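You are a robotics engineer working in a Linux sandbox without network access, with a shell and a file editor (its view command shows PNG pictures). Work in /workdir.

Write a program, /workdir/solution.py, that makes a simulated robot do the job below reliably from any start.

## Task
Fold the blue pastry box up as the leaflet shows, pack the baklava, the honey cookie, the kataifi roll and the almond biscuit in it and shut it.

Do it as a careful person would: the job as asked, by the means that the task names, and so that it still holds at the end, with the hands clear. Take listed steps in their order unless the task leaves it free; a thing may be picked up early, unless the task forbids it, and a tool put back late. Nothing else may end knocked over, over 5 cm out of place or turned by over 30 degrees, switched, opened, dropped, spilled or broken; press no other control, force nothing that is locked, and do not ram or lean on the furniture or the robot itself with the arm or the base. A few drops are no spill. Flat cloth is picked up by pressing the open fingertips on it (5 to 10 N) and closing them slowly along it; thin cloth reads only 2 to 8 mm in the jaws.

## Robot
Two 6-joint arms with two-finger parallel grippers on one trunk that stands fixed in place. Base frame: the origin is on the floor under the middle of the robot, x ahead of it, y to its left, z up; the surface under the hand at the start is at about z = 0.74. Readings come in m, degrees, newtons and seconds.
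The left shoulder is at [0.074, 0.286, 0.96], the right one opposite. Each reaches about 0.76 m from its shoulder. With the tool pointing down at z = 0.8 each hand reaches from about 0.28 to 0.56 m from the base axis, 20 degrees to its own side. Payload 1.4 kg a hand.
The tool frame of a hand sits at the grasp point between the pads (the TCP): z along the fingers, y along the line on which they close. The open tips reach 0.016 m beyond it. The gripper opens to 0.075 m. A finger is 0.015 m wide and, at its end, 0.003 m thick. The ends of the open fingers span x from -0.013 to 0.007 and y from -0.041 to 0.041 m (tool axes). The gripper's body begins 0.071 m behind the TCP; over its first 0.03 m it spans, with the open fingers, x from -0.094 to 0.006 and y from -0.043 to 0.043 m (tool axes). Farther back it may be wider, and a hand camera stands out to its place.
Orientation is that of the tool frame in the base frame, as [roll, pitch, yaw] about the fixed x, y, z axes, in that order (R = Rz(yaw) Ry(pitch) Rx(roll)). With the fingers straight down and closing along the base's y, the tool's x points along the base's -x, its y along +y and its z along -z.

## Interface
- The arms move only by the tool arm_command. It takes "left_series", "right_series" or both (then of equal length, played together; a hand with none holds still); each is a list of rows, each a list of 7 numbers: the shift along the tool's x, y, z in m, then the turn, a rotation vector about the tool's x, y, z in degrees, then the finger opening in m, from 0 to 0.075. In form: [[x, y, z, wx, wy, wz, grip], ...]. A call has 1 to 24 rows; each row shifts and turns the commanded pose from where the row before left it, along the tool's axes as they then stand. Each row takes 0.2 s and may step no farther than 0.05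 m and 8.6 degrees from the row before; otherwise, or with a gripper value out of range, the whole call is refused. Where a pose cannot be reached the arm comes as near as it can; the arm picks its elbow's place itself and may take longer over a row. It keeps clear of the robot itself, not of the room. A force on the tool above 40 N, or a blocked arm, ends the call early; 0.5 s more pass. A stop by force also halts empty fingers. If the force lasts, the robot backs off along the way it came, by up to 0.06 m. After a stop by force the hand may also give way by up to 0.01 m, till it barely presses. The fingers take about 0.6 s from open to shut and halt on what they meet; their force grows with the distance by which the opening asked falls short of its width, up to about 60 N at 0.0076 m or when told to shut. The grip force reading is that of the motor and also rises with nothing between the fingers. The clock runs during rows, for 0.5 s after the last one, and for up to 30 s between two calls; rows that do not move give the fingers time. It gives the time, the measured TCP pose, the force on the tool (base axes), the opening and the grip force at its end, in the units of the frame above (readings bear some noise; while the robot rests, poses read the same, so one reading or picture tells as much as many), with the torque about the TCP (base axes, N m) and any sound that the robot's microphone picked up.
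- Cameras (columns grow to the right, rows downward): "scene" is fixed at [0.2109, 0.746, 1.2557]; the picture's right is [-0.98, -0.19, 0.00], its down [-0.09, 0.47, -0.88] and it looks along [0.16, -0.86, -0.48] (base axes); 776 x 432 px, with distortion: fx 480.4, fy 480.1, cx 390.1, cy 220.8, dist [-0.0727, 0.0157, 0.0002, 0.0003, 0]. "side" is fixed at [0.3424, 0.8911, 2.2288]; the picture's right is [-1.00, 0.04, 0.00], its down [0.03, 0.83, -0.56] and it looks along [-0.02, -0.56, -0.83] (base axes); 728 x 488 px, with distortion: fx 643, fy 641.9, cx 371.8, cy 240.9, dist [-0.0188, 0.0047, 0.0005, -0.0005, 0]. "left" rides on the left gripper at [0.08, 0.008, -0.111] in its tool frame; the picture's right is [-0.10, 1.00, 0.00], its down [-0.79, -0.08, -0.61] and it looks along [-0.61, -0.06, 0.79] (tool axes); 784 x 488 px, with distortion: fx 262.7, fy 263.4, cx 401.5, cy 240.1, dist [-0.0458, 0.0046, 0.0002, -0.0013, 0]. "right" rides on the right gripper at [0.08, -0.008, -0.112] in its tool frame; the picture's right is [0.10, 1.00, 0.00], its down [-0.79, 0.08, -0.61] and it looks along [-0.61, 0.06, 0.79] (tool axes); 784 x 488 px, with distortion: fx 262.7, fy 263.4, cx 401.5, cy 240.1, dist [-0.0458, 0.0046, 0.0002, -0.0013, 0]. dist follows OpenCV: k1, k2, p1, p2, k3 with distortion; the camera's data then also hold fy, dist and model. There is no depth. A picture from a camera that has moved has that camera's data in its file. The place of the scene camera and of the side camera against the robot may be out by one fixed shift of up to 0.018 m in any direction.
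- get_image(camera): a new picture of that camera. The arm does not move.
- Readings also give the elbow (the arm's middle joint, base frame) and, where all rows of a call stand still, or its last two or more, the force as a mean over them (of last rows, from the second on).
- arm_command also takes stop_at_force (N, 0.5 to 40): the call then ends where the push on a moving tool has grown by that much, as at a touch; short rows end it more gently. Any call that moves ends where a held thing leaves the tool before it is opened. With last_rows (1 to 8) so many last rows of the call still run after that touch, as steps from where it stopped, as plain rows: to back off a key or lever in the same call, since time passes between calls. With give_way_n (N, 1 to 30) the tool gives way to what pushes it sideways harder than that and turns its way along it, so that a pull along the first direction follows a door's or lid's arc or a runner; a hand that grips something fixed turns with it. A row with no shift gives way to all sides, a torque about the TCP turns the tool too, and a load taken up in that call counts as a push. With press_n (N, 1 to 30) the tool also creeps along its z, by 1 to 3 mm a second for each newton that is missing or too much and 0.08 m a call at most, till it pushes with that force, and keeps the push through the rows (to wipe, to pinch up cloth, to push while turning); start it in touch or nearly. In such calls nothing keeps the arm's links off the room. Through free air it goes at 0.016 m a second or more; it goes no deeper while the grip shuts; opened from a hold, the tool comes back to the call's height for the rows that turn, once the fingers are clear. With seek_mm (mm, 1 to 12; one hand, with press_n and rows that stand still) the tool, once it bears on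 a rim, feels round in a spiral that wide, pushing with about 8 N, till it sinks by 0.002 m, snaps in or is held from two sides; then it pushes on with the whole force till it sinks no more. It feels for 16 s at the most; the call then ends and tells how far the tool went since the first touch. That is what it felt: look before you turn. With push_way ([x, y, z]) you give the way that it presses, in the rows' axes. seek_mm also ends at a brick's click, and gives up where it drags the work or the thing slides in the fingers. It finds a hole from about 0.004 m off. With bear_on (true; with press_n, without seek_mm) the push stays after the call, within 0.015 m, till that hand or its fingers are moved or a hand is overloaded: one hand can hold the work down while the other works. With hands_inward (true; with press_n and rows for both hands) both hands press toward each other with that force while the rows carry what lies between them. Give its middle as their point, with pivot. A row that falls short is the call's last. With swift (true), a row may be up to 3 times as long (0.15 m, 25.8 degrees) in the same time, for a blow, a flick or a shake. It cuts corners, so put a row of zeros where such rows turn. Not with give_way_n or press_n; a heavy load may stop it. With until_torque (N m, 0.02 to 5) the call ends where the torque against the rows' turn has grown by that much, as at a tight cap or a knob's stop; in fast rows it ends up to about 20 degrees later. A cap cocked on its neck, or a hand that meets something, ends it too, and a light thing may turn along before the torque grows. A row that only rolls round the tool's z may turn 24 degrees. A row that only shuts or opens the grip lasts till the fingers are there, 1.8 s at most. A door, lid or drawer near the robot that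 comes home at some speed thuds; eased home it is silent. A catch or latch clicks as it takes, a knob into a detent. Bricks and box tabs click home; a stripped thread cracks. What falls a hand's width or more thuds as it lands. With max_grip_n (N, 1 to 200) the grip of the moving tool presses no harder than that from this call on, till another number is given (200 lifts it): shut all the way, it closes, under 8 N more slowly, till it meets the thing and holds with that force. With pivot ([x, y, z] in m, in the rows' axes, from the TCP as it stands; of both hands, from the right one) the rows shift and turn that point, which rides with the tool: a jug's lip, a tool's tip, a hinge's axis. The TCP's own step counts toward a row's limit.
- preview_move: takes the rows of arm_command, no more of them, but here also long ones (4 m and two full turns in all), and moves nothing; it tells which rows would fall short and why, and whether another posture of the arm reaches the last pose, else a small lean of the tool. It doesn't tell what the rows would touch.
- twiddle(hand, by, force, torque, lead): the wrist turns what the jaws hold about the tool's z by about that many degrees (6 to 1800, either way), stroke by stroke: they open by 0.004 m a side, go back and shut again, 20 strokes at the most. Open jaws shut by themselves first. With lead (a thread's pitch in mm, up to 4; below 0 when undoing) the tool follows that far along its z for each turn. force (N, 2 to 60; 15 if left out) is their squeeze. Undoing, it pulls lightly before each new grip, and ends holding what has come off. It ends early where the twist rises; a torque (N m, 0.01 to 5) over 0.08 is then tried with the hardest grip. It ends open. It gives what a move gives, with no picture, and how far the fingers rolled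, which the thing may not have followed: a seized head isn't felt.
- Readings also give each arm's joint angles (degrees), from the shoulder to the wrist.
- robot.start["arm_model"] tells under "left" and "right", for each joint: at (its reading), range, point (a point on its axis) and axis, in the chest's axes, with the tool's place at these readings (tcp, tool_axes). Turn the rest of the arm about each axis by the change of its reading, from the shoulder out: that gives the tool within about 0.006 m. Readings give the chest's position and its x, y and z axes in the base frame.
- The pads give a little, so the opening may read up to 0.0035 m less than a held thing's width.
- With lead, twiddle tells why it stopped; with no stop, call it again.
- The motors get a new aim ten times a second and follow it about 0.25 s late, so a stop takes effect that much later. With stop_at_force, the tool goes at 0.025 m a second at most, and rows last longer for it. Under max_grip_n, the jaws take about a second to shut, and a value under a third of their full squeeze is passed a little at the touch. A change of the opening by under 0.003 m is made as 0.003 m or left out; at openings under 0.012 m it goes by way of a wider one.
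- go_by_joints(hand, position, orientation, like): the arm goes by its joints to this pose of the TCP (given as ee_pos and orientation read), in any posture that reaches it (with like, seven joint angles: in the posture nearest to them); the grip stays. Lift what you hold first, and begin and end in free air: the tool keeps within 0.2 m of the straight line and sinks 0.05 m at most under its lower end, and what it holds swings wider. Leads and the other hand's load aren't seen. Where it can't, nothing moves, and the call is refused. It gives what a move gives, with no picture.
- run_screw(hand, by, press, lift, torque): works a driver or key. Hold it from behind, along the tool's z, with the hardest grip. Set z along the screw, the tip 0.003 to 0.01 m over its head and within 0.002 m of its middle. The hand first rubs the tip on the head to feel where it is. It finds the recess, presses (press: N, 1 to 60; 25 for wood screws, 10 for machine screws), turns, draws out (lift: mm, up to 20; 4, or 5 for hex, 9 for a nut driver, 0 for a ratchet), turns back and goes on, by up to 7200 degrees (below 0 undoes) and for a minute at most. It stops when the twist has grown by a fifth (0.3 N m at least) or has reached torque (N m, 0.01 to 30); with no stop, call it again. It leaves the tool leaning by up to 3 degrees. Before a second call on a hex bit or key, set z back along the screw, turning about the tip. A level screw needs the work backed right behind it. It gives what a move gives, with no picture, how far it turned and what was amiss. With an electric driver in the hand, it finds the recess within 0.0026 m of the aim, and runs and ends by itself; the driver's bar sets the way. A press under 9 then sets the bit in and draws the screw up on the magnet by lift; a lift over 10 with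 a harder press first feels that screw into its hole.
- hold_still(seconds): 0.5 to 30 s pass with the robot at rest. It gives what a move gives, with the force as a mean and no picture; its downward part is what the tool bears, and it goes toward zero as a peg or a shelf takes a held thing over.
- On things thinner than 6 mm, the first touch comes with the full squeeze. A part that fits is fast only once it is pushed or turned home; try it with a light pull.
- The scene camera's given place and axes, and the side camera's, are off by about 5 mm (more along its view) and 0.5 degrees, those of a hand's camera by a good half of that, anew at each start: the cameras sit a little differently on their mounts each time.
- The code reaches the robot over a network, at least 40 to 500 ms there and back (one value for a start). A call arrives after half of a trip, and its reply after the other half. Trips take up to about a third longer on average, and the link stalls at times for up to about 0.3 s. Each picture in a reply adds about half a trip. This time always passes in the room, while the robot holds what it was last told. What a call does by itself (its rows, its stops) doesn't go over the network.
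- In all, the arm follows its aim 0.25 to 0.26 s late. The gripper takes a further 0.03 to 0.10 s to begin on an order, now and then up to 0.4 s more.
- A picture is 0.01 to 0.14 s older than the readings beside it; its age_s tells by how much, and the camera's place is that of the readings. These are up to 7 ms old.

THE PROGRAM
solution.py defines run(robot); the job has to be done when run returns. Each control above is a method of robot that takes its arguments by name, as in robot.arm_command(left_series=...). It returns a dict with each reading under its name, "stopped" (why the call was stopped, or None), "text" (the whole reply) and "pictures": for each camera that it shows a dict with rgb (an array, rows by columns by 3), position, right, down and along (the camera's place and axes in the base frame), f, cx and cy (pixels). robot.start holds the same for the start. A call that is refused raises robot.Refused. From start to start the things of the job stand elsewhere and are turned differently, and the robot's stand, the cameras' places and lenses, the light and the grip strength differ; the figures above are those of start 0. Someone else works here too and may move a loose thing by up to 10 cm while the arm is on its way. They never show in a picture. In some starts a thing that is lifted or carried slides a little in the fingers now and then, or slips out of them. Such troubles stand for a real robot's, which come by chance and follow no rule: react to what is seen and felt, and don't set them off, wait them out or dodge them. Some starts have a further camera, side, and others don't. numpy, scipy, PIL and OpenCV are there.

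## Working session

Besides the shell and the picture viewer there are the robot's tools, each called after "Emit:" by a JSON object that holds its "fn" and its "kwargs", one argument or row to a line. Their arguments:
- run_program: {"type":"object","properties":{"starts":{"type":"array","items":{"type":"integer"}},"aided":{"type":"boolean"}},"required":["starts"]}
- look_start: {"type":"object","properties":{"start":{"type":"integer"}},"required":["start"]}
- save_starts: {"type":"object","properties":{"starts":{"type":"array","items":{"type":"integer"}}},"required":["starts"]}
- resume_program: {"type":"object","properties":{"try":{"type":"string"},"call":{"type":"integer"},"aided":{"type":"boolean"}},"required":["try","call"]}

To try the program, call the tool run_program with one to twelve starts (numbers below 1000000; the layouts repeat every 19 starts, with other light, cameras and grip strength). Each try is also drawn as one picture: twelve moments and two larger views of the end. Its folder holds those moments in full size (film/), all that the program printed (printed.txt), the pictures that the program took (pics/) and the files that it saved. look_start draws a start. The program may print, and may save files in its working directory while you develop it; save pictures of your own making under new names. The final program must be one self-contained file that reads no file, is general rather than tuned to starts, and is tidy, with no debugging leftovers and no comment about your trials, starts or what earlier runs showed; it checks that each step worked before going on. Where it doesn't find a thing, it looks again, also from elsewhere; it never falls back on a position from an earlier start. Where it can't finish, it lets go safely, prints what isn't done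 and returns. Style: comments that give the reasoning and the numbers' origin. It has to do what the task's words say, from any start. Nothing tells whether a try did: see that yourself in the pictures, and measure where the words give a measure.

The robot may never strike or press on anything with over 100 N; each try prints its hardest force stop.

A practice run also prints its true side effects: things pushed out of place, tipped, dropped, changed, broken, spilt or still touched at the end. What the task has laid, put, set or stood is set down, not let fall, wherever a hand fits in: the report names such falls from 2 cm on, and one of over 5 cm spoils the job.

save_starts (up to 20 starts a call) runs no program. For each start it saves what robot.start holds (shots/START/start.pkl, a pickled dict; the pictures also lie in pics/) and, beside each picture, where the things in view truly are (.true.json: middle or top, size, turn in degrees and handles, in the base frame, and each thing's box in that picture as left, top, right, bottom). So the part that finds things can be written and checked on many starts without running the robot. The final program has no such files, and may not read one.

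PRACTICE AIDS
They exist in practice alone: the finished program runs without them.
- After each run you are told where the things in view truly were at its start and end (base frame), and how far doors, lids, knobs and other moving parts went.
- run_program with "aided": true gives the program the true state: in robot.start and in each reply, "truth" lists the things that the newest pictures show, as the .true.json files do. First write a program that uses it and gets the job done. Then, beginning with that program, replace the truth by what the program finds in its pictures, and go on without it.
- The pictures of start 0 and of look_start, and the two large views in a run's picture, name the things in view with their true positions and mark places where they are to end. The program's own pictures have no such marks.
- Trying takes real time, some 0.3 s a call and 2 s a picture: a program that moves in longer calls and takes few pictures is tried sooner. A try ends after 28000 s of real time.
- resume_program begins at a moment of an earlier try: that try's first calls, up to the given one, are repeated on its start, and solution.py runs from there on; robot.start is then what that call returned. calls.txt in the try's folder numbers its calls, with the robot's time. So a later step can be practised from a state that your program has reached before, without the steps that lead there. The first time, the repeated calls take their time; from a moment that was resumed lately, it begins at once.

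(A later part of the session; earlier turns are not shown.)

```bash
cd /workdir/src && cat p2_carton.py
```

```text
# ------------------------------------------------------------------ carton

HALF_CARD = 0.0008                      # the board is 1.6 mm thick


def end_panel(name, side):
    return '%s %s' % ('right' if side > 0 else 'left', name)


def list_panels():
    """For each panel its parent, a point and the direction of its crease, and its
    outline in the flat blank, as measured in rectified pictures of it."""
    def whole(half):
        return half + [(-u, v) for u, v in half[::-1]]

    panels = {
        'floor': (None, (0, 0.0535), -U, whole([(0.1005, -0.0535), (0.1005, 0.0535)])),
        'front': ('floor', (0, -0.0535), -U, whole([(0.0983, -0.0535), (0.0983, -0.1031)])),
        'back': ('floor', (0, 0.0535), U, whole([(0.0983, 0.0535), (0.0983, 0.1034)])),
        'lid': ('back', (0, 0.1034), U, whole([(0.0925, 0.1034), (0.0925, 0.2079)])),
        'tuck': ('lid', (0, 0.2079), U, whole([(0.088, 0.2079), (0.0876, 0.2348), (0.082, 0.2458),
                                               (0.0709, 0.2522)]))}
    ear = [(0.0983, 0.0555), (0.1473, 0.058), (0.1473, 0.086), (0.1223, 0.1002), (0.0983, 0.1016)]
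    ends = {
        'outer': ('floor', [(0.1005, -0.0535), (0.1508, -0.0535), (0.1508, 0.0535), (0.1005, 0.0535)]),
        'top': ('outer', [(0.1508, -0.052), (0.1556, -0.052), (0.1556, 0.052), (0.1508, 0.052)]),
        'inner': ('top', [(0.1556, -0.0513), (0.2041, -0.048), (0.2041, 0.048), (0.1556, 0.0513)]),
        'front ear': ('front', [(u, -v) for u, v in ear]),
        'back ear': ('back', ear),
        'wing': ('lid', [(0.0925, 0.1055), (0.1008, 0.1073), (0.1115, 0.1148), (0.1212, 0.1268),
                         (0.1339, 0.1509), (0.1337, 0.1888), (0.0925, 0.2034)])}
    for side in (1, -1):
        for name, (parent, outline) in ends.items():
            panels[end_panel(name, side)] = (parent if parent in panels else end_panel(parent, side),
                                             (side * outline[0][0], 0), -side * V,
                                             [(side * u, v) for u, v in outline])
    return panels


PANELS = list_panels()
NAMES = list(PANELS)
OUTLINES = [np.c_[outline, np.zeros(len(outline))] for *_, outline in PANELS.values()]


def edge_samples():
    """Points every 5 mm along all panels' edges, the edges' directions and panels."""
    points, along, owner = [], [], []
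    for i, outline in enumerate(OUTLINES):
        for a, b in zip(outline, np.roll(outline, -1, 0)):
            length = np.linalg.norm(b - a)
            count = int(length / 0.005)
            for t in (np.arange(count) + 0.5) / max(count, 1):
                points.append(a + (b - a) * t)
                along.append((b - a) / length)
                owner.append(i)
    return np.array(points), np.array(along), np.array(owner)


def carried_by():
    """Row i marks the creases that move panel i."""
    moved = np.eye(len(NAMES), dtype=bool)
    for i, (parent, *_) in enumerate(PANELS.values()):
        if parent:
            moved[i] |= moved[NAMES.index(parent)]
    return moved


EDGE_POINTS, EDGE_ALONG, EDGE_OWNER = edge_samples()
CARRIED = carried_by()


class Carton:
    """The carton's place on the table and the angle of each crease. The floor's
    angle is how far the whole has tipped back over its rear edge."""

    def __init__(self, place, yaw, angles=None):
        self.place, self.yaw = np.array(place, float), yaw
        self.angles = dict(angles or dict.fromkeys(NAMES, 0.0))

    def copy(self):
        return Carton(self.place, self.yaw, self.angles)

    @property
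    def axes(self):
        """Yaw 0 has the lid pointing away from the robot."""
        return rot(Z, self.yaw - 90)

    def frames(self):
        """The shift and turn that take each panel from the flat blank to its place."""
        frames = {None: (self.place + HALF_CARD * Z, self.axes)}
        for name, (parent, (u, v), axis, _) in PANELS.items():
            (p, R), hinge = frames[parent], np.array([u, v, 0])
            turned = R @ rot(axis, self.angles[name])
            frames[name] = p + (R - turned) @ hinge, turned
        return [frames[name] for name in NAMES]

    def corners(self):
        return [p + outline @ R.T for (p, R), outline in zip(self.frames(), OUTLINES)]

    def edges(self):
        """Points every 15 mm along the panels' edges, as (u, v, z)."""
        shifts, turns = (np.array(part)[EDGE_OWNER] for part in zip(*self.frames()))
        return (shifts + np.einsum('nij,nj->ni', turns, EDGE_POINTS) - self.place)[::3] @ self.axes


# ---------------------------------------------------------------- pictures

# Sections of a finger: their z, their span in x and their thickness, in tool axes.
FINGER = [(0.016, (-0.003, 0.006), 0.003), (-0.01, (-0.013, 0.007), 0.009), (-0.05, (-0.045, 0.007), 0.03),
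          (-0.07, (-0.06, 0.007), 0.022)]


class View:
    """A hand camera's picture, freed of distortion and sorted by colour."""

    def __init__(self, robot, arm):
        picture = robot.get_image(camera=arm.name)['pictures'][arm.name]
        self.arm, self.q, self.heading, self.exerted = arm, arm.q, arm.heading, arm.exerted
        self.width, self.slack = arm.width, 1 + np.linalg.norm(arm.way.force) / 6
        self.lens = np.array([[picture['f'], 0, picture['cx']], [0, picture['fy'], picture['cy']], [0, 0, 1]])
        self.rgb = cv2.undistort(picture['rgb'], self.lens, np.array(picture['dist'], float))
        self.locate()

    def locate(self):
        self.place, self.axes = self.arm.camera(self.q, self.heading, self.exerted)

    def project(self, points):
        inside = (points - self.place) @ self.axes
        return inside[..., :2] / np.maximum(inside[..., 2:], 0.01) @ self.lens[:2, :2] + self.lens[:2, 2]

    def colours(self):
        """Per pixel: how blue it is (the card reads about +0.2, wood -0.25 and grey
        things -0.1), its brightness against the wood's, and red less blue."""
        rgb = cv2.GaussianBlur(self.rgb.astype(np.float32), (0, 0), 0.7)
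        total, warmth = rgb.sum(2), rgb[..., 0] - rgb[..., 2]
        blue = -warmth / (total + 30)
        wood = total[blue < -0.18]
        colours = np.dstack([blue, total / (np.median(wood) if wood.size > 1000 else 300), warmth])
        return colours * (self.own_hand() == 0)[..., None]

    def own_hand(self):
        """A mask of the gripper in its own picture, where it may shine like the wood."""
        parts = [[(x, y, z) for x in (-0.093, 0.008) for y in (-0.046, 0.046) for z in (-0.12, -0.062)]]
        for side in (1, -1):
            parts += [[(x, side * (self.width / 2 + y), z) for z, xs, thick in FINGER[i:i + 2] for x in xs for y in (0, thick)]
                      for i in range(len(FINGER) - 1)]
        mask, (place, axes) = np.zeros(self.rgb.shape[:2], np.uint8), self.arm.mount
        for corners in parts:
            inside = (np.array(corners) - place) @ axes
            pixels = inside[:, :2] / inside[:, 2:] @ self.lens[:2, :2] + self.lens[:2, 2]
            cv2.fillConvexPoly(mask, cv2.convexHull(pixels.astype(np.int32)), 1)
        return mask


def is_card(colours):
    return colours[..., 0] > 0.03


def is_wood(colours):
    return colours[..., 0] < -0.18


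def is_background(colours):
    """Wood, or anything light; the hands are dark grey and may hide the card."""
    return is_wood(colours) | ((colours[..., 0] < 0) & (colours[..., 1] > 0.6))


def sample(image, pixels):
    pixels = pixels.astype(np.float32)
    return cv2.remap(image, pixels[..., 0], pixels[..., 1], cv2.INTER_LINEAR)


def silhouette(carton, view, shrink=1):
    mask = np.zeros(view.rgb[::shrink, ::shrink].shape[:2], np.uint8)
    for corners in carton.corners():
        pixels = np.clip(view.project(corners) / shrink, -4000, 4000)
        cv2.fillConvexPoly(mask, np.round(pixels * 8).astype(np.int32), 1, shift=3)
    return mask


class Fit:
    """Fits the carton's outline to the border between blue and background.

    The unknowns are the carton's x, y and yaw, its crease angles, and each
    camera's own error; each has a prior of the given spread."""

    def __init__(self, carton, views, shift, yaw, angles, camera=(0.0007, 0.15)):
        self.carton, self.views = carton.copy(), views
        self.colours = [view.colours() for view in views]
        self.evidence = [(is_card(c) * 1.0 - is_background(c))[::4, ::4] for c in self.colours]
        self.spread = np.r_[shift, shift, np.radians(yaw), np.radians([angles[n] for n in NAMES]),
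                            np.kron([view.slack for view in views], np.repeat([camera[0], np.radians(camera[1])], 3))]
        self.moved = np.zeros(len(self.spread))

    def apply(self, step):
        self.moved = self.moved + step
        self.carton.place[:2] += step[:2]
        self.carton.yaw += np.degrees(step[2])
        for name, change in zip(NAMES, step[3:]):
            self.carton.angles[name] += np.degrees(change)
        for view, change in zip(self.views, step[len(NAMES) + 3:].reshape(-1, 6)):
            view.place, view.axes = view.place + change[:3], exp(change[3:]) @ view.axes

    def overlap(self):
        """Blue pixels less background pixels within the outline, at quarter size."""
        return sum(float((silhouette(self.carton, view, 4) * evidence).sum())
                   for view, evidence in zip(self.views, self.evidence))

    def scan(self, unknown, changes):
        """Tries these changes of one unknown and keeps the one that overlaps best."""
        unit, scores = np.eye(len(self.spread))[unknown], []
        for change in changes:
            self.apply(unit * change)
            scores.append(self.overlap() - 8 * min(abs(self.moved[unknown] / self.spread[unknown]), 3))
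            self.apply(-unit * change)
        self.apply(unit * changes[np.argmax(scores)])

    def narrow(self, shift, yaw, angle):
        """Centres the priors on what the scans found, with these spreads at most."""
        self.moved[:] = 0
        limits = np.r_[shift, shift, np.radians([yaw] + [angle] * len(NAMES))]
        self.spread[:len(limits)] = np.minimum(self.spread[:len(limits)], limits)

    def outline(self, index):
        """The outline's points in a view, their outward normals, and how far they
        move along these with each unknown."""
        view, frames = self.views[index], self.carton.frames()
        shifts, turns = (np.array(part)[EDGE_OWNER] for part in zip(*frames))
        points = shifts + np.einsum('nij,nj->ni', turns, EDGE_POINTS)
        # Cut edges show the brown flutes, so the blue ends with the near face.
        normal = turns[:, :, 2]
        points += HALF_CARD * normal * np.sign(((view.place - points) * normal).sum(1))[:, None]
        pixels = view.project(points)
        along = view.project(points + 1e-3 * np.einsum('nij,nj->ni', turns, EDGE_ALONG)) - pixels
        out = along[:, ::-1] * [1, -1] / (np.linalg.norm(along, axis=1)[:, None] + 1e-9)
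        mask = silhouette(self.carton, view).astype(np.float32)
        cover = sample(mask, pixels[:, None] + out[:, None] * np.array([[-7], [-3], [3], [7]]))
        out *= np.where(cover[:, 2] > cover[:, 1], -1, 1)[:, None]
        inside = (points - view.place) @ view.axes
        keep = ((abs(cover[:, 1] - cover[:, 2]) > 0.9) & (abs(cover[:, 0] - cover[:, 3]) > 0.9)
                & (inside[:, 2] > 0.03) & (abs(pixels / mask.shape[::-1] - 0.5) < 0.485).all(1))
        points, pixels, out, inside = points[keep], pixels[keep], out[keep], inside[keep]
        scaled = out @ view.lens[:2, :2] / inside[:, 2:]
        pull = np.c_[scaled, -(scaled * inside[:, :2]).sum(1) / inside[:, 2]] @ view.axes.T
        slopes = np.zeros((len(points), len(self.spread)))
        slopes[:, :2] = pull[:, :2]
        slopes[:, 2] = np.cross(points - self.carton.place, pull)[:, 2]
        for i, ((p, R), (_, (u, v), axis, _)) in enumerate(zip(frames, PANELS.values())):
            moment = np.cross(points - p - R @ [u, v, 0], pull) @ (R @ axis)
            slopes[:, i + 3] = moment * CARRIED[EDGE_OWNER[keep], i]
        first = len(NAMES) + 3 + 6 * index
        slopes[:, first:first + 6] = -np.c_[pull, np.cross(points - view.place, pull)]
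        return pixels, out, slopes

    def borders(self, index, pixels, out, reach):
        """How far out from each point the nearest true border lies (NaN if none)."""
        offsets = np.arange(-int(reach.max()) - 3, int(reach.max()) + 3.1, 0.5)
        line = sample(self.colours[index], pixels[:, None] + out[:, None] * offsets[:, None])
        distance = abs(offsets[6:-6]) / reach[:, None]
        rise = (line[:, 7:-5, 2] - line[:, 5:-7, 2]) * (1 - 0.4 * distance)
        rise *= is_card(line[:, :-12]) & is_background(line[:, 12:]) & (distance <= 1)
        best = rise.argmax(1)
        ramp = line[np.arange(len(best))[:, None], best[:, None] + np.arange(13), 2]
        low, high = ramp[:, :2].mean(1)[:, None], ramp[:, -2:].mean(1)[:, None]
        found = offsets[best] - 0.25 + 0.5 * np.clip((high - ramp) / np.maximum(high - low, 1), 0, 1).sum(1)
        return np.where(rise.max(1) > 4, found, np.nan)

    def refine(self, shares=(1, 0.7, 0.45, 0.3, 0.15, 0.07, 0, 0)):
        """Each round searches a smaller share of the prior's range (3 to 45 pixels)."""
        prior = np.diag(self.spread ** -2.0)
        for share in shares:
            rows = [np.zeros((0, len(self.spread) + 2))]
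            for index in range(len(self.views)):
                pixels, out, slopes = self.outline(index)
                if len(pixels):
                    reach = np.clip(2.5 * share * np.linalg.norm(slopes * self.spread, axis=1), 3, 45)
                    rows.append(np.c_[self.borders(index, pixels, out, reach), reach, slopes])
            rows = np.vstack(rows)
            rows = rows[np.isfinite(rows[:, 0])]
            found, scale, slopes = rows[:, 0], rows[:, 1] / 4, rows[:, 2:]
            step = np.zeros(len(self.spread))
            for _ in range(4):          # neighbours share their errors: count four as one
                weights = 0.25 / (scale ** 2 + (found - slopes @ step) ** 2)
                self.information = slopes.T @ (slopes * weights[:, None])
                step = np.linalg.solve(self.information + prior, slopes.T @ (weights * found) - prior @ self.moved)
            self.apply(step)
        self.matches = int((abs(found - slopes @ step) < 1.2).sum())
        self.doubt = np.sqrt(np.diag(np.linalg.inv(self.information + prior)))
        return self

    def misfit(self):
        """The share of the outline's area that is plainly background, or that is
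        blue just outside it."""
        wrong = area = 0
        for view, evidence in zip(self.views, self.evidence):
            mask = silhouette(self.carton, view, 4)
            core, rim, ring = (f(mask, np.ones((n, n))) > 0 for f, n in
                               ((cv2.erode, 3), (cv2.dilate, 3), (cv2.dilate, 9)))
            wrong += (core & (evidence < 0)).sum() + (ring & ~rim & (evidence > 0)).sum()
            area += (core & (evidence != 0)).sum()
        return (wrong + 1) / (area + 1)
```

```bash
cd /workdir/src && cat p3_survey.py p4_bench.py
```

```text
# ------------------------------------------------- calibration and the table

CELL = 0.005                            # of the table's map
GRID = np.stack(np.meshgrid(np.arange(0, 0.9, CELL), np.arange(-0.7, 0.7, CELL), indexing='ij'), -1)


def on_table(view, image, height):
    """An image's values at the map's cells, and which cells the view covers."""
    points = np.dstack([GRID, np.full(GRID.shape[:2], height)])
    pixels = view.project(points)
    covered = (abs(pixels / image.shape[1::-1] - 0.5) < 0.49).all(2) & ((points - view.place) @ view.axes[:, 2] > 0.03)
    return sample(image, pixels), covered


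def paint(polygons, origin, shape):
    """A map of this shape with the polygons filled in."""
    mask = np.zeros(shape, np.uint8)
    for corners in polygons:
        cells = (corners[:, :2] - origin)[:, ::-1] / CELL
        cv2.fillConvexPoly(mask, np.round(cells * 8).astype(np.int32), 1, shift=3)
    return mask


def find_blank(views, height):
    """Slides and turns the blank's outline over the blue seen on the table."""
    votes = np.zeros(GRID.shape[:2], np.float32)
    for view in views:
        colours, covered = on_table(view, view.colours(), height)
        votes += covered * (is_card(colours) * 1.0 - is_background(colours))
    best, half = (0, None), 54
    for yaw in range(-180, 180, 5):
        shape = paint(Carton((0, 0, 0), yaw).corners(), -half * CELL, (2 * half + 1,) * 2)
        scores = cv2.matchTemplate(np.pad(np.clip(votes / 2, -1, 1), half), shape.astype(np.float32), cv2.TM_CCORR)
        cell = np.unravel_index(scores.argmax(), scores.shape)
        if scores.max() / shape.sum() > max(best[0], 0.35):
            best = scores.max() / shape.sum(), Carton([*GRID[cell], height], yaw)
    return best[1]


class Calibration:
    """Finds both arms' errors from pictures of the flat blank.

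    Each picture gives its camera's pose against the blank. The errors, the
    table's height and the blank's places are then solved for together."""

    def __init__(self, arms):
        self.arms, self.height = arms, 0.74
        self.cartons, self.sights = [], []

    def add(self, carton, views, doubt):
        """Takes in views of the blank at one place; doubt is how far off (m and degrees)
        the cameras may be so far. Tells whether most of each camera's views agreed."""
        self.cartons.append(carton)
        for share in (1, 0.4):          # what failed is tried again with the better calibration
            for view in views:
                if not any(view is sight[0] for sight in self.sights):
                    self.sight(carton, view, share * doubt[0], share * doubt[1])
            misses = self.solve()
            self.sights = [sight for sight, miss in zip(self.sights, misses) if miss < 100]
        agreed = [view.arm.side for view, seen, *_ in self.sights if seen is carton]
        return min(agreed.count(1), agreed.count(-1)) >= 0.3 * len(views)

    def sight(self, carton, view, shift, turn):
        view.locate()
        fit = Fit(carton, [view], 0.4 * shift, 0.4 * turn, dict.fromkeys(NAMES, 0.2), (shift, turn))
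        for unknown, size in 2 * list(enumerate([shift, shift, np.radians(turn)])):
            fit.scan(unknown, np.linspace(-2, 2, 13) * size)
        fit.moved[:] = 0
        if fit.refine().misfit() < 0.04 and fit.matches > 70:
            # The model of the arm leaves about 0.4 mm and 0.12 degrees unexplained.
            noise = np.linalg.inv(fit.information[-6:, -6:] + np.eye(6)) + np.diag(np.repeat([4e-4, 2e-3], 3) ** 2)
            self.sights.append((view, carton, fit.carton.axes.T @ (view.place - fit.carton.place),
                                fit.carton.axes.T @ view.axes, np.linalg.inv(np.linalg.cholesky(noise))))

    def solve(self):
        """Returns each sight's squared miss, in units of its noise."""
        count = len(ARM_SPREAD)
        prior = np.r_[ARM_SPREAD, ARM_SPREAD, 0.01, np.ones(3 * len(self.cartons))] ** -2.0
        for patience in (1e4, 300, 40, 15, 15):
            now = np.r_[self.arms[1].errors, self.arms[-1].errors, self.height - 0.74, np.zeros(3 * len(self.cartons))]
            matrix, vector, misses = np.diag(prior), -prior * now, []
            for view, carton, place, axes, whiten in self.sights:
                view.locate()
                miss = whiten @ np.r_[carton.place + carton.axes @ place - view.place,
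                                      log(carton.axes @ axes @ view.axes.T)]
                slopes = np.zeros((6, len(prior)))
                first, own = count * (view.arm.side < 0), 2 * count + 1 + 3 * self.cartons.index(carton)
                slopes[:, first:first + count] = view.arm.camera_slopes(view.q, view.heading)
                slopes[:3, [own, own + 1, 2 * count]] = -np.eye(3)
                slopes[:, own + 2] = -np.r_[np.cross(Z, carton.axes @ place), Z]
                misses.append(miss @ miss)
                slopes, weight = whiten @ slopes, 1 / (1 + misses[-1] / patience)
                matrix, vector = matrix + weight * slopes.T @ slopes, vector + weight * slopes.T @ miss
            step = np.linalg.solve(matrix, vector)
            self.arms[1].errors += step[:count]
            self.arms[-1].errors += step[count:2 * count]
            self.height += step[2 * count]
            for carton, (x, y, yaw) in zip(self.cartons, step[2 * count + 1:].reshape(-1, 3)):
                carton.place = np.r_[carton.place[:2] + [x, y], self.height]
                carton.yaw += np.degrees(yaw)
        for arm in self.arms.values():
            arm.way = Way(arm, *arm.true_pose(arm.aim, arm.heading), arm.way.gap, spot=(0, 0, 0))
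        return misses


class Table:
    """How far each cell of the table is from the things that have to stay put."""

    def __init__(self, views, carton):
        bare = seen = 0
        for view in views:
            view.locate()
            colours, covered = on_table(view, view.colours(), carton.place[2])
            bare = bare + (covered & is_wood(colours))
            seen = seen + (covered & (is_card(colours) | is_background(colours)))
        # A tall thing hides other cells in each view; only its foot is never wood.
        free = (bare > 0.3 * seen) | (cv2.dilate(paint(carton.corners(), GRID[0, 0], seen.shape), np.ones((5, 5))) > 0)
        things = ndimage.binary_closing(ndimage.binary_opening(~free, np.ones((3, 3))), np.ones((9, 9)))
        # The blank may overhang the table's near edge, but not reach the robot's trunk.
        edge = np.argmax(free[:, abs(GRID[0, :, 1]) < 0.5].mean(1) > 0.7)
        things[:edge + 6] = False
        things[GRID[..., 0] < 0.08] = True
        self.room = CELL * (ndimage.distance_transform_edt(~things) - ndimage.distance_transform_edt(things))

    def clearance(self, points):
        """The least room around these points of the carton, for each of the POSES.
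        Raised points have more, as the leaflet leans back by 15 degrees."""
        least = np.zeros(POSES.shape[:3])
        for k, yaw in enumerate(POSES[0, 0, :, 2]):
            places = POSES[:, :, k, None, :2] + (points @ rot(Z, yaw - 90).T)[:, :2]
            cells = np.clip(np.round((places - GRID[0, 0]) / CELL).astype(int), 0, np.array(self.room.shape) - 1)
            least[:, :, k] = (self.room[cells[..., 0], cells[..., 1]] + 0.25 * points[:, 2]).min(2)
        return least

    def route(self, carton, goal):
        """Poses from the carton's to the goal's cell that keep 2 cm clear where they can."""
        cost = 1 + (np.maximum(0.02 - self.clearance(carton.edges()), 0) / 0.005) ** 2
        cost += (np.maximum(abs(POSES[..., 0] - 0.39) - 0.04, 0) / 0.05) ** 2       # the hands' best reach
        total = np.full(cost.shape, np.inf)
        for _ in range(150):
            total[goal] = 0
            total = cost + ndimage.minimum_filter(total, 3, mode=('nearest', 'nearest', 'wrap'))
        total[goal] = 0
        cells = [pose_cell(carton)]
        moves = np.array(list(np.ndindex(3, 3, 3))) - 1
        while cells[-1] != goal:
            near = cells[-1] + moves
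            near = np.c_[np.clip(near[:, :2], 0, np.array(cost.shape[:2]) - 1), near[:, 2] % cost.shape[2]]
            left = abs(wrap(POSES[tuple(near.T)] - POSES[goal]) / POSE_STEP).sum(1)
            cells.append(tuple(near[np.argmin(total[tuple(near.T)] + 0.01 * left)]))
        return [POSES[cell] for cell in cells[1:] or cells]


POSE_STEP = np.array([0.01, 0.01, 5])
POSES = np.stack(np.meshgrid(np.arange(0.2, 0.6, 0.01), np.arange(-0.2, 0.205, 0.01), np.arange(-180, 180, 5),
                             indexing='ij'), -1)     # the carton's x, y and yaw


def pose_cell(carton):
    distance = abs(wrap(POSES - [*carton.place[:2], carton.yaw]) / POSE_STEP).sum(3)
    return np.unravel_index(distance.argmin(), distance.shape)


# --------------------------------------------- looking at and sliding the carton

class Hand:
    """Makes one hand's waypoints from places on the carton, mirrored for the left."""

    def __init__(self, arm, carton):
        self.arm, self.side, self.carton = arm, arm.side, carton

    def way(self, point, turn, gap=0, finger=0, force=(0, 0, 0), **more):
        axes = self.carton.axes * [self.side, 1, 1]
        return Way(self.arm, self.carton.place + axes @ point, axes @ turn * [1, self.side, 1],
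                   gap, finger * self.side, axes @ force, **more)

    def here(self, shift=(0, 0, 0), force=(0, 0, 0), **changes):
        axes, way = self.carton.axes * [self.side, 1, 1], self.arm.way
        return way.but(point=way.point + axes @ shift, force=axes @ force, **changes)

    def over_table(self, x, out, height, attitude, middle=0):
        """A waypoint in the base frame, so far out to the hand's own side."""
        mirror = np.diag([1, self.side, 1])
        return Way(self.arm, (x, middle - self.side * out, self.carton.place[2] + height),
                   mirror @ tool(*attitude) @ mirror, 0.075)

    def press(self, point, turn, force, gap=0, top=0.03):
        """Down onto a point, slowly for the last 8 mm, then bearing on it."""
        way = self.way(point, turn, gap)
        return [way.but(point=way.point + top * Z), way.but(point=way.point + 0.008 * Z),
                way.but(rows=2), way.but(force=-force * Z)]


# Poses for calibration as (x, out, height, attitude): first from high up, to see
# the whole table, then low down in the attitudes that the folds need.
HIGH_POSES = [(0.33, 0.14, 0.23, (0, 0, 0)), (0.36, 0.14, 0.19, (60, 12, 0)), (0.42, 0.2, 0.2, (25, 25, -20)),
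              (0.42, 0.34, 0.19, (0, 12, 0)), (0.34, 0.22, 0.21, (-35, 0, 10))]
LOW_POSES = [(0.33, 0.135, 0.11, (45, 10, 0)), (0.38, 0.13, 0.07, (0, 5, 5)), (0.39, 0.14, 0.07, (0, 25, 25)),
             (0.42, 0.15, 0.09, (0, 40, 0)), (0.4, 0.18, 0.09, (20, 10, -10)), (0.38, 0.11, 0.08, (90, 35, 0)),
             (0.41, 0.12, 0.11, (110, 30, -35)), (0.36, 0.12, 0.12, (80, 35, 15))]

TABLE_FRICTION = 0.5                    # of the card on the wood


class Bench:
    """Knows where the carton is and how it is folded, and slides it about."""

    def __init__(self, robot):
        self.robot, self.rig = robot, Rig(robot)
        self.move, self.wait = self.rig.move, self.rig.wait
        self.calibration = Calibration(self.rig.arms)
        self.carton, self.table = Carton((0.39, 0, self.calibration.height), 0), None
        self.hands = {side: Hand(arm, self.carton) for side, arm in self.rig.arms.items()}
        self.angles = self.carton.angles

    def views(self, poses=(), middle=0):
        """Both cameras' pictures from each of these poses, or from where they are."""
        views = []
            if pose:
                self.move(*[hand.over_table(*pose, middle) for hand in self.hands.values()])
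            views += [View(self.robot, arm) for arm in self.rig.arms.values()]
        return views

    def calibrate(self, poses, middle, doubt):
        """Calibrates on the flat blank; tries again if it is not found or was moved meanwhile."""
        for attempt in range(3):
            views = self.views([(x + 0.02 * attempt, *rest) for x, *rest in poses], middle)
            blank = find_blank(views, self.calibration.height)
            if blank and self.calibration.add(blank, views, doubt):
                self.carton.place, self.carton.yaw = blank.place.copy(), blank.yaw
                return views
        raise Trouble('the flat blank was not found')

    def survey(self):
        self.table = Table(self.calibrate(HIGH_POSES, 0, (0.02, 4)), self.carton)

    def fit(self, views, loose, reach):
        """Fits the carton to the pictures, about so far from its last place; the loose
        creases may have any angle. Tells whether it fitted."""
        for view in views:
            view.locate()
        spreads = {**dict.fromkeys(NAMES, 3), 'floor': 0.01, **dict.fromkeys(loose, 30)}
        fit = Fit(self.carton, views, reach, 400 * reach, spreads)
        for _ in range(1 if reach < 0.005 else 3):
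            for unknown in range(3):
                fit.scan(unknown, np.linspace(-2, 2, 17) * fit.spread[unknown])
            for name in loose:
                fit.scan(NAMES.index(name) + 3, np.radians(np.arange(-48, 130, 6) - fit.carton.angles[name]))
        fit.narrow(0.004, 1.5, 6)
        if fit.refine().misfit() > 0.04 or fit.matches < 40:
            return False
        self.carton.place, self.carton.yaw = fit.carton.place, wrap(fit.carton.yaw)
        self.angles.update(fit.carton.angles, floor=0)      # each step begins by pressing it flat
        return True

    def glance(self, *loose):
        """Corrects the model from where the hands are, if they see enough of the carton."""
        return self.fit(self.views(), loose, 0.004)

    def inspect(self, *loose):
        """Looks at the carton from beside and above it, where the hands are clear of it in
        any state. If it is not where it was, it is sought up to 14 cm around."""
        x, middle = max(self.carton.place[0] - 0.04, 0.3), np.clip(self.carton.place[1], -0.1, 0.1)
        views = self.views([(x + 0.05, 0.21, 0.18, (60, 10, 0)), (x, 0.19, 0.18, (0, 5, 0))], middle)
        for reach in (0.008, 0.025, 0.07):
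            self.angles['floor'] = 0
            if self.fit(views, loose, reach):
                return
            if 20 < self.angles['back'] < 60:       # the lid's weight can then tip it onto the back wall
                self.angles['floor'] = self.angles['back']
                if self.fit(views, ('floor', *loose), reach):
                    return
        self.angles['floor'] = 0
        raise Trouble('the carton is not where or as it should be')

    def place(self, nearest, farthest, slope, yaws, around=()):
        """Slides the carton to where the hands can do the next fold: between two x at
        yaw 0 (the nearer shrinks by 2.2 mm a degree, the farther by slope), and within
        two yaws. Of those poses it takes one that is clear of other things, as are
        the points around it."""
        x, y, yaw = np.moveaxis(POSES, 3, 0)
        short = (np.maximum(nearest - 0.0022 * yaw - x, 0) + np.maximum(x - farthest + slope * yaw, 0)
                 + 0.002 * abs(yaw - np.clip(yaw, *yaws)))
        room = self.table.clearance(np.vstack([self.carton.edges(), *around]))
        score = np.minimum(room, 0.018) - 0.8 * short - 0.05 * abs(x - 0.395) - 0.0001 * abs(yaw) - 0.04 * abs(y)
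        goal = np.unravel_index(score.argmax(), score.shape)
        for attempt in range(10):
            if score[pose_cell(self.carton)] > score[goal] - 0.003 - 0.001 * attempt:
                return
            self.slide(self.table.route(self.carton, goal))
            self.inspect()
        raise Trouble('the carton cannot be slid into place')

    def tracks(self, hand, cartons):
        """For each spot and attitude, a fingertip's places on these cartons while in reach."""
        spots = [(0.065, 0.01)] + [(0.17, 0)] * int(abs(self.angles[end_panel('outer', hand.side)]) < 45)
        if self.angles['back'] < 5:
            spots = [(side * u, v) for side in (1, -1)
                     for u, v in ((0.17, 0), (0.115, -0.072), (0.11, 0.075), (0.09, 0.165), (0.04, 0.215), (0.04, -0.07))]
        tracks = []
        for u, v in spots:
            for attitude, nearest in (((90, 25, 0), 0.22), ((0, 25, 0), 0.34)):     # nearer, it would touch the trunk
                track, q = [], hand.arm.aim
                for carton in cartons:
                    way = hand.over_table(0, 0, 0, attitude).but(point=carton.place + carton.axes @ (hand.side * u, v, 0.002), gap=0)
                    q, margin = hand.arm.solve(way, q)
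                    if margin < 0 or way.point[0] < nearest:
                        break
                    track.append(way)
                tracks.append(track)
        return tracks

    def slide(self, route):
        """Both hands press a fingertip on the carton and take it along the route as far
        as they get in one stroke. One hand alone would slip before the carton turned."""
        cartons = [self.carton] + [Carton((x, y, self.carton.place[2]), yaw) for x, y, yaw in route[:13]]
        best = (2, None)
        for pair in itertools.product(*[self.tracks(self.hands[side], cartons) for side in (1, -1)]):
            apart = np.array([left.point[1] - right.point[1] for right, left in zip(*pair)])
            count = int(np.cumprod(apart > 0.18).sum())
            if count and count + apart[:count].min() > best[0]:
                best = count + apart[:count].min(), [track[:count] for track in pair]
        if not best[1]:
            raise Trouble('the hands do not reach the carton')
        push, down, along, up = 9, [], [], []
        for first, *rest in best[1]:
            down += [first.but(point=first.point + height * Z) for height in (0.1, 0.03, 0.008)]
            along += [first.but(rows=2), first.but(force=-push * Z)]
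            for last, way in zip([first] + rest, rest):
                ahead = (way.point - last.point) / max(np.linalg.norm(way.point - last.point), 0.008)
                along.append(way.but(force=push * TABLE_FRICTION * ahead - push * Z, rows=2))
            # As the push fades, the soft wrists pull the carton the last of the way.
            along += [way.but(force=-push * Z, rows=2), way.but(rows=4)]
            up += [way.but(point=way.point + height * Z) for height in (0.005, 0.1)]
        for ways in (down, along, up):
            self.move(*ways)
        self.carton.place, self.carton.yaw = cartons[len(rest)].place, cartons[len(rest)].yaw
```

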